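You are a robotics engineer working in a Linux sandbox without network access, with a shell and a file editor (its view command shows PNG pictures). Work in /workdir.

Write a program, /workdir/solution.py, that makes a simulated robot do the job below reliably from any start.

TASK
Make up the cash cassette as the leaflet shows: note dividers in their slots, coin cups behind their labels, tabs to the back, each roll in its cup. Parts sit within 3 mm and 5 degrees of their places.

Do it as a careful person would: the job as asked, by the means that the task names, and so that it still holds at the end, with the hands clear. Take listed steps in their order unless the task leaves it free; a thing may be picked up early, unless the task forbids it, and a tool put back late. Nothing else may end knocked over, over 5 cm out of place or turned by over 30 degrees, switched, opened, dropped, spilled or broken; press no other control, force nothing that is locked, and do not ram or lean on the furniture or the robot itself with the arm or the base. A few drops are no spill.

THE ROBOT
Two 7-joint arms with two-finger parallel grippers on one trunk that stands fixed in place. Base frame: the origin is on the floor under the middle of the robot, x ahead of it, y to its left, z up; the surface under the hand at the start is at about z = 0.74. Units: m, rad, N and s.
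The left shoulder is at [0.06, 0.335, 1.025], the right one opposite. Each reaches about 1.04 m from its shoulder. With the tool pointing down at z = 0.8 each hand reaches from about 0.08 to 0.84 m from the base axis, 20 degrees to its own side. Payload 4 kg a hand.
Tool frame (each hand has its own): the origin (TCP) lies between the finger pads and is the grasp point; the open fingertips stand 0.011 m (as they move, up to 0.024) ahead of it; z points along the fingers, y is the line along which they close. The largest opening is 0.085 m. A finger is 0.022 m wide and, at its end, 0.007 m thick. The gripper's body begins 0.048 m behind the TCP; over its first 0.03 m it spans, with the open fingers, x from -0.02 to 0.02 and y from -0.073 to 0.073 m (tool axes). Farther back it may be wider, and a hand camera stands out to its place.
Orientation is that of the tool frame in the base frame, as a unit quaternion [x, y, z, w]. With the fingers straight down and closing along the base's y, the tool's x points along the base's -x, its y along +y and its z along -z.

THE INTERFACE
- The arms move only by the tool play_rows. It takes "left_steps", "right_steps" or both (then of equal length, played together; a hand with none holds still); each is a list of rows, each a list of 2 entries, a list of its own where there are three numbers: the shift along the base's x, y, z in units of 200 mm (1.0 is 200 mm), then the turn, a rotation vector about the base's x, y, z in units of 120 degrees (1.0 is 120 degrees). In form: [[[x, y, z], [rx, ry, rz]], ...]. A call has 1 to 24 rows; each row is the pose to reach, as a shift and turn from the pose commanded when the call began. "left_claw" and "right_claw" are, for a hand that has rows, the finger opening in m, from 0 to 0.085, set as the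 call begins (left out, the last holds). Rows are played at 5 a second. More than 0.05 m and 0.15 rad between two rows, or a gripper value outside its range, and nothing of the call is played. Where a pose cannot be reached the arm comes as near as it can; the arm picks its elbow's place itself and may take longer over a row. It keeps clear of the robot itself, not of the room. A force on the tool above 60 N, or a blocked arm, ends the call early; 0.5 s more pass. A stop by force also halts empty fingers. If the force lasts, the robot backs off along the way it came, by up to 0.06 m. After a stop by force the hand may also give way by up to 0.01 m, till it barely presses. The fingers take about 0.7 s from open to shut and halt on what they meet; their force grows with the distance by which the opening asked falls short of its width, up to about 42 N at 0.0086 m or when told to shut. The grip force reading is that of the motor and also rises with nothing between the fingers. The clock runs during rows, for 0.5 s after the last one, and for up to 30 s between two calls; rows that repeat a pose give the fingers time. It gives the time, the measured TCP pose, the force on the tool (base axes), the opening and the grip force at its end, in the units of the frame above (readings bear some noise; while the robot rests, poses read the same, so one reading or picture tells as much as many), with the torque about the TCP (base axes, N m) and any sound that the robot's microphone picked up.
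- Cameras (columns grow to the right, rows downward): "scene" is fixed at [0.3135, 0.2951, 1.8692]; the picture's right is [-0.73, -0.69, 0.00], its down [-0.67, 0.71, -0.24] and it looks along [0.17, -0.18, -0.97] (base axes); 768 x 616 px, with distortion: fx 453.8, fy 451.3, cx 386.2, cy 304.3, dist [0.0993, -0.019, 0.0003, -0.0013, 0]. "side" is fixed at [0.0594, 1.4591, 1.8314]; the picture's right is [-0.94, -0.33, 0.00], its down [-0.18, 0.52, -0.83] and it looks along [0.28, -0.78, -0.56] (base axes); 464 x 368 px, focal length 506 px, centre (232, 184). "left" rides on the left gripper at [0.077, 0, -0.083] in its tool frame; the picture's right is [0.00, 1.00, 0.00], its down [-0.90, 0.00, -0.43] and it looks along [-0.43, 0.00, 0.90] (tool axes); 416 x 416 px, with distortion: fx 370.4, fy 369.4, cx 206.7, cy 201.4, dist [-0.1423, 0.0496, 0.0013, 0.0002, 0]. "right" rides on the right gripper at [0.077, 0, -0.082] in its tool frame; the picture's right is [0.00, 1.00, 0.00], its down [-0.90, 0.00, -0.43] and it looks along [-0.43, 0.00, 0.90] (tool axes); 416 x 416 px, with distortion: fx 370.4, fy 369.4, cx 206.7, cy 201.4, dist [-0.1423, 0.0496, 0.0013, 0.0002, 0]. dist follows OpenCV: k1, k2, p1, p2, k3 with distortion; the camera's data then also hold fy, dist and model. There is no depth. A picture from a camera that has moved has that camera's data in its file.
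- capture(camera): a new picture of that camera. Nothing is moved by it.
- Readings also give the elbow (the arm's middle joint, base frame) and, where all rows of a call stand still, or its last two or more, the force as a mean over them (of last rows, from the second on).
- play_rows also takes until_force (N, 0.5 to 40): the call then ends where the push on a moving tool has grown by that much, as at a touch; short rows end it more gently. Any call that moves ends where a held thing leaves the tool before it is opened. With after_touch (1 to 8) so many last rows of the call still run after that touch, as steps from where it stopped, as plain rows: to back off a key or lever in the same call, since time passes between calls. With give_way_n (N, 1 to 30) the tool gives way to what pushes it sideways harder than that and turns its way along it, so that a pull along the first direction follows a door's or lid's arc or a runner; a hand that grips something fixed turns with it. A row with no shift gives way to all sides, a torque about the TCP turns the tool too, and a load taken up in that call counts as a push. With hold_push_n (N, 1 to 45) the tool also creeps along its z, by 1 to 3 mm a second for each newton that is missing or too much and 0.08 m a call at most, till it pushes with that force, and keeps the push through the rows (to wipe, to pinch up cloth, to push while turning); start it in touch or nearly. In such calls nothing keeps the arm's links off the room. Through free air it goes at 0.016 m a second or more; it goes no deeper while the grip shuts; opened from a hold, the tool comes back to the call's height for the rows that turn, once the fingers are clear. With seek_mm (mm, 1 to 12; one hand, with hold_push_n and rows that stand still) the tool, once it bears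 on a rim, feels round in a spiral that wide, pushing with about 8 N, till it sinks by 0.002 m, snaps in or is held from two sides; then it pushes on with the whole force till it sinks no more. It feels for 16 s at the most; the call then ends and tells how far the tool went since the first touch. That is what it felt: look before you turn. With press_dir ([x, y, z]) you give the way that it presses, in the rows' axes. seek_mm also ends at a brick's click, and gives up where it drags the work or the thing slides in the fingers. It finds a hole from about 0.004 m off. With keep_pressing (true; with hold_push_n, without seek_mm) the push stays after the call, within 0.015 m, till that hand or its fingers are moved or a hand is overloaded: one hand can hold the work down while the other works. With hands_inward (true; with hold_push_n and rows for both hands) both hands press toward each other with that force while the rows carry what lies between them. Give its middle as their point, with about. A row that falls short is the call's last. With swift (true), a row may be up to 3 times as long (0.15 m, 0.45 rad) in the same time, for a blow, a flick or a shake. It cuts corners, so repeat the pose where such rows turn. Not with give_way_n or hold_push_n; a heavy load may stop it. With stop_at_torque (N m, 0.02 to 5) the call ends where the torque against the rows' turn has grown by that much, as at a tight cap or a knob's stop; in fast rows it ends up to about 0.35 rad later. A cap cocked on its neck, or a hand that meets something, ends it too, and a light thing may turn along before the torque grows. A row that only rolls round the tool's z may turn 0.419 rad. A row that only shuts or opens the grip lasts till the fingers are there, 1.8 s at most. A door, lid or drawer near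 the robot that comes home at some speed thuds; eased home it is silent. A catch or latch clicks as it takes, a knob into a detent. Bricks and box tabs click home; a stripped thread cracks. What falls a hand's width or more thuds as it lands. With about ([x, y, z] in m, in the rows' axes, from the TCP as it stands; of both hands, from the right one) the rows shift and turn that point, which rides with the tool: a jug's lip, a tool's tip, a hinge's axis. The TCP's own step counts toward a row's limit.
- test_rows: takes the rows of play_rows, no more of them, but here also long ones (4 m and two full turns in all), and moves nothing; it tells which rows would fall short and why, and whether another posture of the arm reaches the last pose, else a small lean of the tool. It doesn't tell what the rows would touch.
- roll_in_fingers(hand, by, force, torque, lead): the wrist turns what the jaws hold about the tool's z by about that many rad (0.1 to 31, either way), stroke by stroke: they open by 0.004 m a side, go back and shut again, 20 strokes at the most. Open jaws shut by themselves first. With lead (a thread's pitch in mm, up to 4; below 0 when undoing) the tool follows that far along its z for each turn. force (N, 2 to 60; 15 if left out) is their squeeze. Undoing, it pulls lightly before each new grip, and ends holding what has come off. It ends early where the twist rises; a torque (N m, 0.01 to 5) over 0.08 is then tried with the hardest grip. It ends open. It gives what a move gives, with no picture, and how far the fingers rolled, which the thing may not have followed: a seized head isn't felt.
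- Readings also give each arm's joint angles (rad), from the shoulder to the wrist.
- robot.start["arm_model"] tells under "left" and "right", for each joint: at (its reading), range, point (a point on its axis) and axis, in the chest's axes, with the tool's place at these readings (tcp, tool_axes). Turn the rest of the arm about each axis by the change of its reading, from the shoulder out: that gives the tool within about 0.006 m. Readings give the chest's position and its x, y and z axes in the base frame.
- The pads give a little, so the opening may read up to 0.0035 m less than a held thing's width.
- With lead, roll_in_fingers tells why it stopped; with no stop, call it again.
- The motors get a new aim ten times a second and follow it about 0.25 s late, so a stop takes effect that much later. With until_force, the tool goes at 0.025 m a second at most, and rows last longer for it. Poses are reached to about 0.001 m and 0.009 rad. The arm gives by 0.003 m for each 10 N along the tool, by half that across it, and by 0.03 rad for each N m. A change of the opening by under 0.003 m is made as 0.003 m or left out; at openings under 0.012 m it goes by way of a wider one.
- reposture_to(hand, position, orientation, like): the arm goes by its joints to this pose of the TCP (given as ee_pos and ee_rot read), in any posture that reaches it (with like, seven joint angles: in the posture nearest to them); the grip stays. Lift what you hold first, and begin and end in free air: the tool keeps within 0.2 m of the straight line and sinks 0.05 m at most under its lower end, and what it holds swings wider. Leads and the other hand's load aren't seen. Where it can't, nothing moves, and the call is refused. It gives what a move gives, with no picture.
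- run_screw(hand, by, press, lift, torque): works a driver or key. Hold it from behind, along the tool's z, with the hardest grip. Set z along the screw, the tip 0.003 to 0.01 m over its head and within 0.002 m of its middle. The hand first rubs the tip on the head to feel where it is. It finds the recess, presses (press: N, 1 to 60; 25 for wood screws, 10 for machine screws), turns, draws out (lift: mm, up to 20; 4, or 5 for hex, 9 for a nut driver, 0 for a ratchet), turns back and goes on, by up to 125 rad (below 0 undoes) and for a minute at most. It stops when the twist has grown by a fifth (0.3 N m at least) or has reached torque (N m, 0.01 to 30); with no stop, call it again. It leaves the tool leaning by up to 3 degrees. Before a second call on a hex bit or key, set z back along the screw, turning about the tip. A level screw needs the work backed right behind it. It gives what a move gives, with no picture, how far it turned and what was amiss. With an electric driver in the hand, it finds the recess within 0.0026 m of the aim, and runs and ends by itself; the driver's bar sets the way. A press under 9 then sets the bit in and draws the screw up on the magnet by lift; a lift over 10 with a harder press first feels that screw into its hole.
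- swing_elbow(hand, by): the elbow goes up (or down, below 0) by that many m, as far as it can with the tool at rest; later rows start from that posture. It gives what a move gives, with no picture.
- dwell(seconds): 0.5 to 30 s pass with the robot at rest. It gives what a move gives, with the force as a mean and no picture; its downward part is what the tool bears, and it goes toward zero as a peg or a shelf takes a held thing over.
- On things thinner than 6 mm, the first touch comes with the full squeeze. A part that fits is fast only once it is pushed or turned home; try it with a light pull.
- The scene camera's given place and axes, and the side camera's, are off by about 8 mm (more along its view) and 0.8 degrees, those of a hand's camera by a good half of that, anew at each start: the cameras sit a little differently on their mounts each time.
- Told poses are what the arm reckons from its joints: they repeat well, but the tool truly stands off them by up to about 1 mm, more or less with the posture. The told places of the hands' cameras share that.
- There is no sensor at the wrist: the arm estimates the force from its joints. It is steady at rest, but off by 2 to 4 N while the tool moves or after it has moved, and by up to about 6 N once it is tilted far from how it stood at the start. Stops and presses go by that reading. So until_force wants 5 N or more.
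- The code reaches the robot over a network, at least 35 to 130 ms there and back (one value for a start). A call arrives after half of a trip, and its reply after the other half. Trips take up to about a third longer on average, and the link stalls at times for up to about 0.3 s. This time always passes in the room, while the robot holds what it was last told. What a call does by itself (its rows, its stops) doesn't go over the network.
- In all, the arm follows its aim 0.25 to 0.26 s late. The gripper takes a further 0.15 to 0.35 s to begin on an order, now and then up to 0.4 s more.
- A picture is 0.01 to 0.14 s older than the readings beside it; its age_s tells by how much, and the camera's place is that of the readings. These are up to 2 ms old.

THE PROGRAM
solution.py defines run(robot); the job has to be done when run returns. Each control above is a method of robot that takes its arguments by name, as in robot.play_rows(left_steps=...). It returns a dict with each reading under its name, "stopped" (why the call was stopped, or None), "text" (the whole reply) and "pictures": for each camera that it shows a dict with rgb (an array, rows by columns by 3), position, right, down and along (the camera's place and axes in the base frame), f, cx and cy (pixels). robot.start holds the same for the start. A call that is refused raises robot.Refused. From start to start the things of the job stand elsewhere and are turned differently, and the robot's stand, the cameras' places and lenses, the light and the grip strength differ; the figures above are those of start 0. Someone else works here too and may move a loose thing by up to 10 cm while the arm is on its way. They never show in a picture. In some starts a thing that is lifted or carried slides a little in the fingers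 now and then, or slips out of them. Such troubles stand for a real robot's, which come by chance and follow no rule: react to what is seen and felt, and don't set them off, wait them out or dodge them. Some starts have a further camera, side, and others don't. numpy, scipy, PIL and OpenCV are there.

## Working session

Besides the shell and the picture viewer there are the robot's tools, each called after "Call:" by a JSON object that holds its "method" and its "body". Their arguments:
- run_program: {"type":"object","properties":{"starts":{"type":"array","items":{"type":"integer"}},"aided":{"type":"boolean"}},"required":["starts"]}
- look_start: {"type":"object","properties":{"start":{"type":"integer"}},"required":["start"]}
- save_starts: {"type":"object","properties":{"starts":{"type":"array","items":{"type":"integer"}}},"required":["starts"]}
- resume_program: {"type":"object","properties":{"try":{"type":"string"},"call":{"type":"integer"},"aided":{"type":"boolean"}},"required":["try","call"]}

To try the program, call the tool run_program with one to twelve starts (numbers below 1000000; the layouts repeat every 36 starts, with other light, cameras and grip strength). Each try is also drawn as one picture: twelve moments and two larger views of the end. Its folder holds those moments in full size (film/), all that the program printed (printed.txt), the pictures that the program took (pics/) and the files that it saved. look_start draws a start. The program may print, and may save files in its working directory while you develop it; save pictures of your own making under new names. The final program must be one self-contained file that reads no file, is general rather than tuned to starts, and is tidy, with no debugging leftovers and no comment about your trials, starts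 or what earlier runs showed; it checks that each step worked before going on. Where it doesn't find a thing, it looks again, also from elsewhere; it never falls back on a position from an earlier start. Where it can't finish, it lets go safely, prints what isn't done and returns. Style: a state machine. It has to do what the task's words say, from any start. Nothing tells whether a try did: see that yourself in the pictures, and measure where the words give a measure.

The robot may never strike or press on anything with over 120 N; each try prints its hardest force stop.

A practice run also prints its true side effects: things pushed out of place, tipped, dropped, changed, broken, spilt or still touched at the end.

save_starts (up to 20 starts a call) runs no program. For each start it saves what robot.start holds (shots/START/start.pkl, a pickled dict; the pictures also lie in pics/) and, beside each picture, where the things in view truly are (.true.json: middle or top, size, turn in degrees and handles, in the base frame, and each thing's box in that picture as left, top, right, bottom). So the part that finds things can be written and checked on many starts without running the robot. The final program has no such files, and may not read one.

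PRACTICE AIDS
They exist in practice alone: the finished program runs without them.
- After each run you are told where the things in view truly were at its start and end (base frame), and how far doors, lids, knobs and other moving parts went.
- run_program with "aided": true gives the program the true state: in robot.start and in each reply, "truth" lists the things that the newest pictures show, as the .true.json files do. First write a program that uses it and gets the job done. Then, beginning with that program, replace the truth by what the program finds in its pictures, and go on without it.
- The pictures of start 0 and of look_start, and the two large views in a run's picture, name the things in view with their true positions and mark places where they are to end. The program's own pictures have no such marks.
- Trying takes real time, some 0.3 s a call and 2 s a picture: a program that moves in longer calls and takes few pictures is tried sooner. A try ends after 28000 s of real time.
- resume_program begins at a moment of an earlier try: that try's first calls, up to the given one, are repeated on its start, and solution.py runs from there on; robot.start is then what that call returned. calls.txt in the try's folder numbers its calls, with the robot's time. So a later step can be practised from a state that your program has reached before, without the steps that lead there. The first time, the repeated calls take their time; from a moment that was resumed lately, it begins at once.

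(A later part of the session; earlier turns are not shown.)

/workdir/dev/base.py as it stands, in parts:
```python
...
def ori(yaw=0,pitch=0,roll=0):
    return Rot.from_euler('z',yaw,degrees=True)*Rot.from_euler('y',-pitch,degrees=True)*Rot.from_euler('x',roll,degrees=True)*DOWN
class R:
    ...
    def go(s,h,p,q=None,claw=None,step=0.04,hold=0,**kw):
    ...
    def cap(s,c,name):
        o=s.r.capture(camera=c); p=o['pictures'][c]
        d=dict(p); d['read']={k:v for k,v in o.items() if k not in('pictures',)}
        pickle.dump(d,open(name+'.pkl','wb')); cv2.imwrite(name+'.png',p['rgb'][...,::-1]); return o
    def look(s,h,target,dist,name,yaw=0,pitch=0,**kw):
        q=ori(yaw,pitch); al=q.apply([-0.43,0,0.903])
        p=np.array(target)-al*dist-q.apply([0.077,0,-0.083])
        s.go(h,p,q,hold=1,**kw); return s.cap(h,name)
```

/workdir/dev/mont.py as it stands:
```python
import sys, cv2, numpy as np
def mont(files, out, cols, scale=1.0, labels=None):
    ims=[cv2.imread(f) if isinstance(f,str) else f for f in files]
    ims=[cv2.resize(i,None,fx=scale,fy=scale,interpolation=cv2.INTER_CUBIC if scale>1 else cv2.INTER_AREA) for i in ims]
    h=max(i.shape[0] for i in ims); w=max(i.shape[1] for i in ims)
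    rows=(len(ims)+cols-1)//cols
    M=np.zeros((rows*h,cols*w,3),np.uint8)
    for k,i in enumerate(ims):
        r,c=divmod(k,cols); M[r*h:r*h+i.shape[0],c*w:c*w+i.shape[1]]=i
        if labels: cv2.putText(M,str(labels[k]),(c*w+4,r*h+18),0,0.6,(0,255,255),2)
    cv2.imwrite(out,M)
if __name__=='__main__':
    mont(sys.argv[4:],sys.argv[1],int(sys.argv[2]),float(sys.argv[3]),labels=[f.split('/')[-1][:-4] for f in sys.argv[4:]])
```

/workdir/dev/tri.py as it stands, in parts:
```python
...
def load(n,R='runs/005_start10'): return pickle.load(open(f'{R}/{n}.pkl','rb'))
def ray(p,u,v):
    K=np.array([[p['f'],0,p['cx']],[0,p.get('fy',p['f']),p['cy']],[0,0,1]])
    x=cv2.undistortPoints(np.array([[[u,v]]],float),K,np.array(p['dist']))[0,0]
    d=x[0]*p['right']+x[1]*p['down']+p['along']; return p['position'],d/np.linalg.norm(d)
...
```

View /workdir/view/a.png

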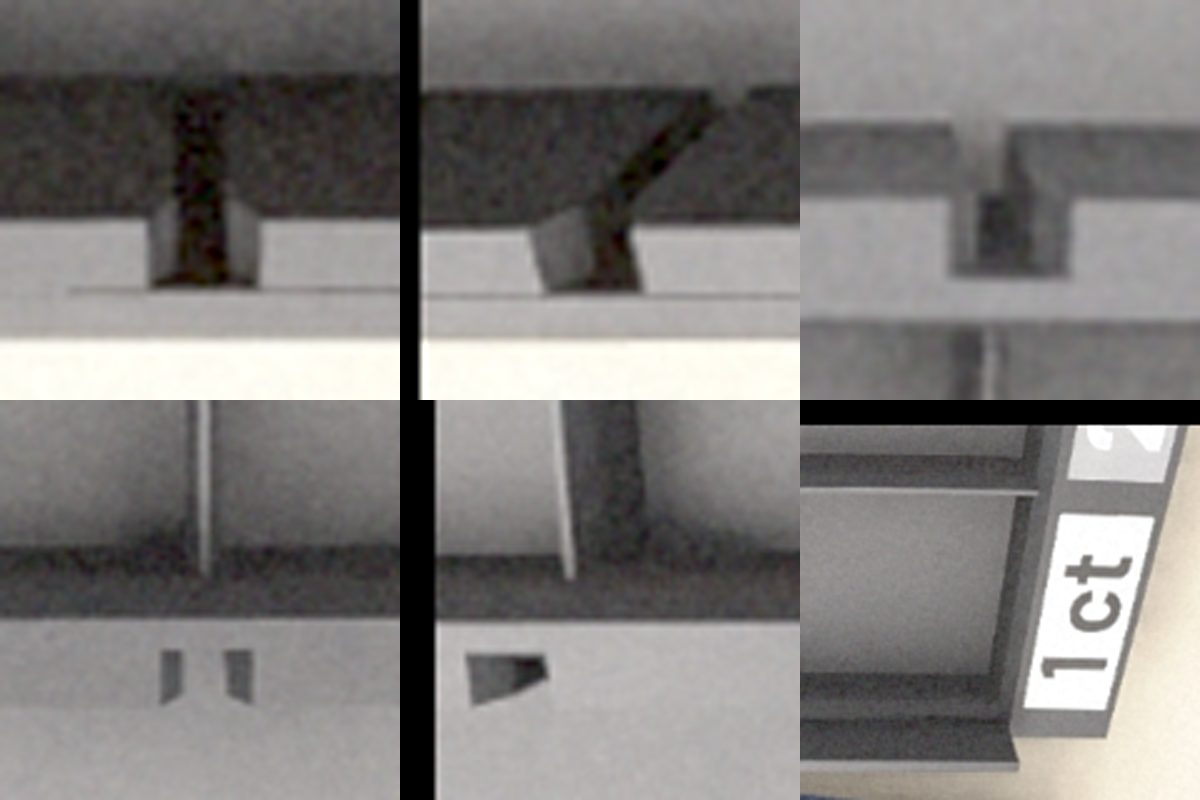

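```bash
cd /workdir; cat > dev/ba.py <<'E'
import sys; sys.path.insert(0,'dev')
import tri as T, numpy as np, re
from scipy.optimize import least_squares
from scipy.spatial.transform import Rotation as Rot
obs=[]
def tri(n,o,*a):
    if not a and 'foot' not in n: obs.append((n,o))
src=open('dev/tri.py').read().split("if __name__=='__main__':")[1]
exec('if 1:'+src)
C={n:T.load(n) for _,o in obs for n,_,_ in o}
def solve(h,show=False):
    res=[]
    for name,o in obs:
        A=np.zeros((3,3));b=np.zeros(3);rs=[]
        for n,u,v in o:
            p=dict(C[n]); M=np.c_[p['right'],p['down'],p['along']]; p['position']=p['position']+M@h[:3]; M=M@Rot.from_rotvec(h[3:]).as_matrix()
            p['right'],p['down'],p['along']=M.T
            oo,d=T.ray(p,(u%624+.5)/1.5-.5,(v%624+.5)/1.5-.5); M=np.eye(3)-np.outer(d,d);A+=M;b+=M@oo;rs.append((M,oo))
        X=np.linalg.solve(A,b); r=[M@(X-oo)*1000 for M,oo in rs]; res+=r
        if name=='yellow tab top L': res.append([(X[2]-0.794)*3000,0,0])
        if show: print(name,X,np.linalg.norm(r,axis=1).round(1))
    return np.r_[np.ravel(res),h[:3]*100,h[3:]*50]
r=least_squares(solve,np.zeros(6),loss='soft_l1',x_scale=0.01); print(r.x[:3]*1000,np.degrees(r.x[3:])); solve(r.x,True)
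E
python3 dev/ba.py
```

```text
[-3.969   1.8963  1.3416] [-0.4639 -0.4698  0.0581]
lab1 front-left [0.4323 0.2226 0.7633] [0.8 0.7 0.6 0.8]
lab1 back-left [0.4479 0.2224 0.7631] [0.3 0.4 0.6 0.8]
lab1 back-right [0.4484 0.1837 0.7635] [0.6 0.4 0.7 0.6]
front corner [0.4312 0.2278 0.7637] [0.5 0.8 0.7 0.8]
side top front [0.4506 0.2282 0.7742] [0.5 0.1 0.3 0.6]
mid slot 1 [0.5704 0.1377 0.7756] [0.7 0.5 0.3 0.9]
mid slot 2 [0.5706 0.0501 0.7745] [1.  0.5 0.3 0.7]
back slot 1 [0.7211 0.1379 0.7729] [0.3 0.6 0.3]
rib2 back top [0.5627 0.1382 0.7626] [2.1 0.3 0.9 1.3]
5 corner [0.662  0.1889 0.7475] [2.  1.7 2.4 2.7 0.2]
yellow front rim R [0.4236 0.3676 0.767 ] [0.4 0.5 1.  0.7]
yellow tab top R [0.5334 0.3581 0.7937] [1.2 1.2 0.9]
yellow tab top L [0.5365 0.3915 0.7937] [0.3 1.3 1.3]
blue front rim R [0.4308 0.2684 0.7684] [0.8 0.8 0.4]
orange far rim L [0.7367 0.4479 0.7679] [0.8 0.5 0.4]
orange tab top L [0.6274 0.4442 0.7931] [1.2 1.6 2.5]
```

```bash
cd /workdir; cat > dev/ortho.py <<'E'
import sys; sys.path.insert(0,'dev')
import pickle,numpy as np,cv2
from mont import mont
def proj(p,X):
    Y=(X-p['position'])@np.c_[p['right'],p['down'],p['along']]; x=Y[...,0]/Y[...,2];y=Y[...,1]/Y[...,2];r=x*x+y*y;k=p.get('dist',np.zeros(5));g=1+k[0]*r+k[1]*r*r
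    return (x*g*p['f']+p['cx']).astype('f4'),(y*g*p.get('fy',p['f'])+p['cy']).astype('f4')
if __name__=='__main__':
    xs,ys=np.meshgrid(np.arange(1.15,0.3,-0.004),np.arange(0.68,-0.62,-0.004),indexing='ij')
    X=np.dstack([xs,ys,xs*0+0.75]);ims=[]
    for i in range(36):
        p=pickle.load(open(f'shots/{i}/start.pkl','rb'))['pictures']['scene']
        ims.append(cv2.remap(cv2.GaussianBlur(p['rgb'][...,::-1],(0,0),0.6),*proj(p,X),cv2.INTER_LINEAR))
    mont(ims,'view/a.png',6,1,list(range(36)))
E
python3 dev/ortho.py
```

```text
(no output)
```

View /workdir/view/a.png

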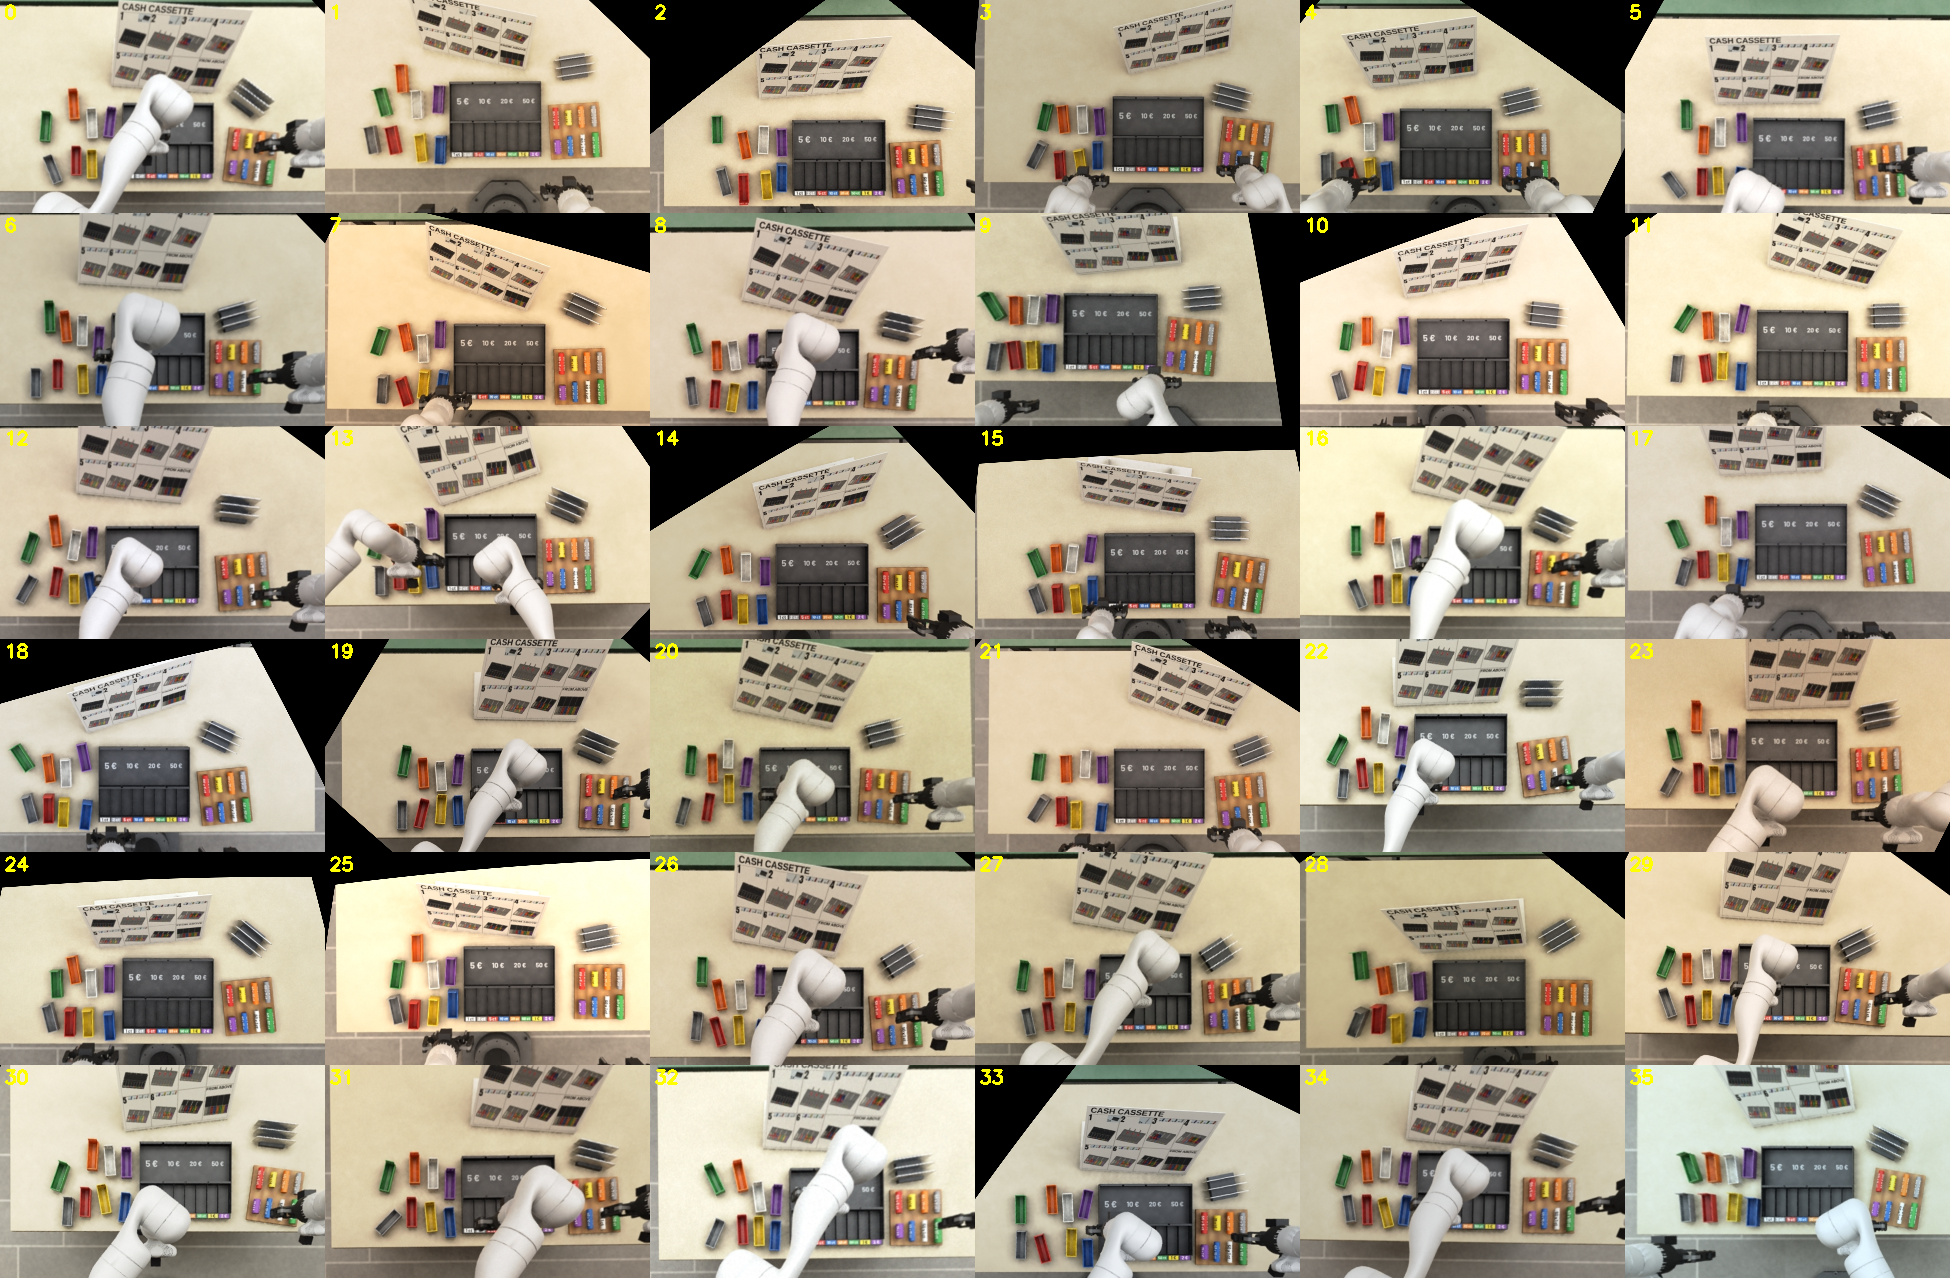

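```bash
cd /workdir; cat dev/base.py > solution.py; cat >> solution.py <<'E'
def proj(p,X):
    Y=(X-p['position'])@np.c_[p['right'],p['down'],p['along']]; x=Y[...,0]/Y[...,2];y=Y[...,1]/Y[...,2];r=x*x+y*y;k=p.get('dist',np.zeros(5));g=1+k[0]*r+k[1]*r*r
    return (x*g*p['f']+p['cx']).astype('f4'),(y*g*p.get('fy',p['f'])+p['cy']).astype('f4')
def run(robot):
    r=R(robot); T=robot.start['truth']; pickle.dump(T,open('truth.pkl','wb'))
    for h,s in(('left',1),('right',-1)):
        r.go(h,[0.42,0.42*s,1.08],ori(90*s)); r.go(h,[0.36,0.58*s,1.08],ori(180*s))
    p=r.cap('scene','scene')['pictures']['scene']
    xs,ys=np.meshgrid(np.arange(0.3,1.0,0.004),np.arange(-0.4,0.4,0.004),indexing='ij')
    g=cv2.remap(p['rgb'].max(2),*proj(p,np.dstack([xs,ys,xs*0+0.76])),1).astype('f4')
    b=cv2.blur(g,(89,74))-cv2.blur(g,(99,84)); b[:45]=b[-45:]=0;b[:,:50]=b[:,-50:]=0
    k=np.argmin(b); c=np.array([xs.flat[k],ys.flat[k],0.76]); print('cas',c); pickle.dump(c,open('c.pkl','wb'))
    for h,s in(('left',1),('right',-1)):
        r.look(h,[0.55,0.35*s,0.76],0.46,h+'_s0',yaw=180,pitch=-25)
        r.look(h,[0.76,0.33*s,0.76],0.44,h+'_s1',yaw=180,pitch=-28)
        r.look(h,[0.55,0.0,0.76],0.46,h+'_c0',yaw=180,pitch=-20)
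        r.look(h,c+[-0.08,0.06*s,0],0.28,h+'_c1',yaw=90,pitch=0)
        r.look(h,c+[-0.08,0.06*s,0],0.26,h+'_c2',yaw=180,pitch=0)
        r.look(h,c+[-0.08,0.06*s,0],0.28,h+'_c3',yaw=270,pitch=0)
        r.look(h,c+[-0.08,-0.06*s,0],0.22,h+'_c4',yaw=180,pitch=-28)
        r.look(h,c+[0.04,0.06*s,0],0.26,h+'_c5',yaw=180,pitch=-30)
        if s>0:
            for t in T:
                if 'cup' in t['name']:
                    q=np.array(t['centre']); r.look(h,q,0.2,'cup_'+t['name'].replace(' ','_'),yaw=180,pitch=-25 if q[0]>0.6 else 0)
        else:
            for t in T[11:14]:
                q=np.array(t['centre']); r.look(h,q,0.2,'roll_'+t['name'].replace(' ','_'),yaw=180,pitch=-25 if q[0]>0.55 else 0)
            q=np.array(T[14]['centre']); r.look(h,q+[0.05,0.03,0],0.25,'roll_side',yaw=110)
            r.look(h,q+[0.0,0.03,0],0.2,'roll_ten',yaw=180,pitch=-15)
            q=np.array(T[1]['centre'])
            r.look(h,q,0.26,'rack0',yaw=180,pitch=-38)
            r.look(h,q,0.22,'rack1',yaw=180,pitch=-28)
            for k,a in enumerate((70,-70)):
                r.go(h,q+[-0.08,0,0.16],Rot.from_euler('y',-22,degrees=True)*ori(180+a),claw=0.02,hold=2); r.cap(h,f'rack{k+2}')
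        r.go(h,np.array(r.last[h+'_ee_pos'])+[-0.03,0,0.06])
        r.go(h,[0.36,0.58*s,1.08],ori(180*s))
    r.go('left',[0.6,0.6,1.0],claw=0.0,hold=2); r.cap('left','f0')
    r.go('left',[0.6,0.6,1.0],claw=0.04,hold=5); r.cap('left','f40')
E
```

```text
(no output)
```

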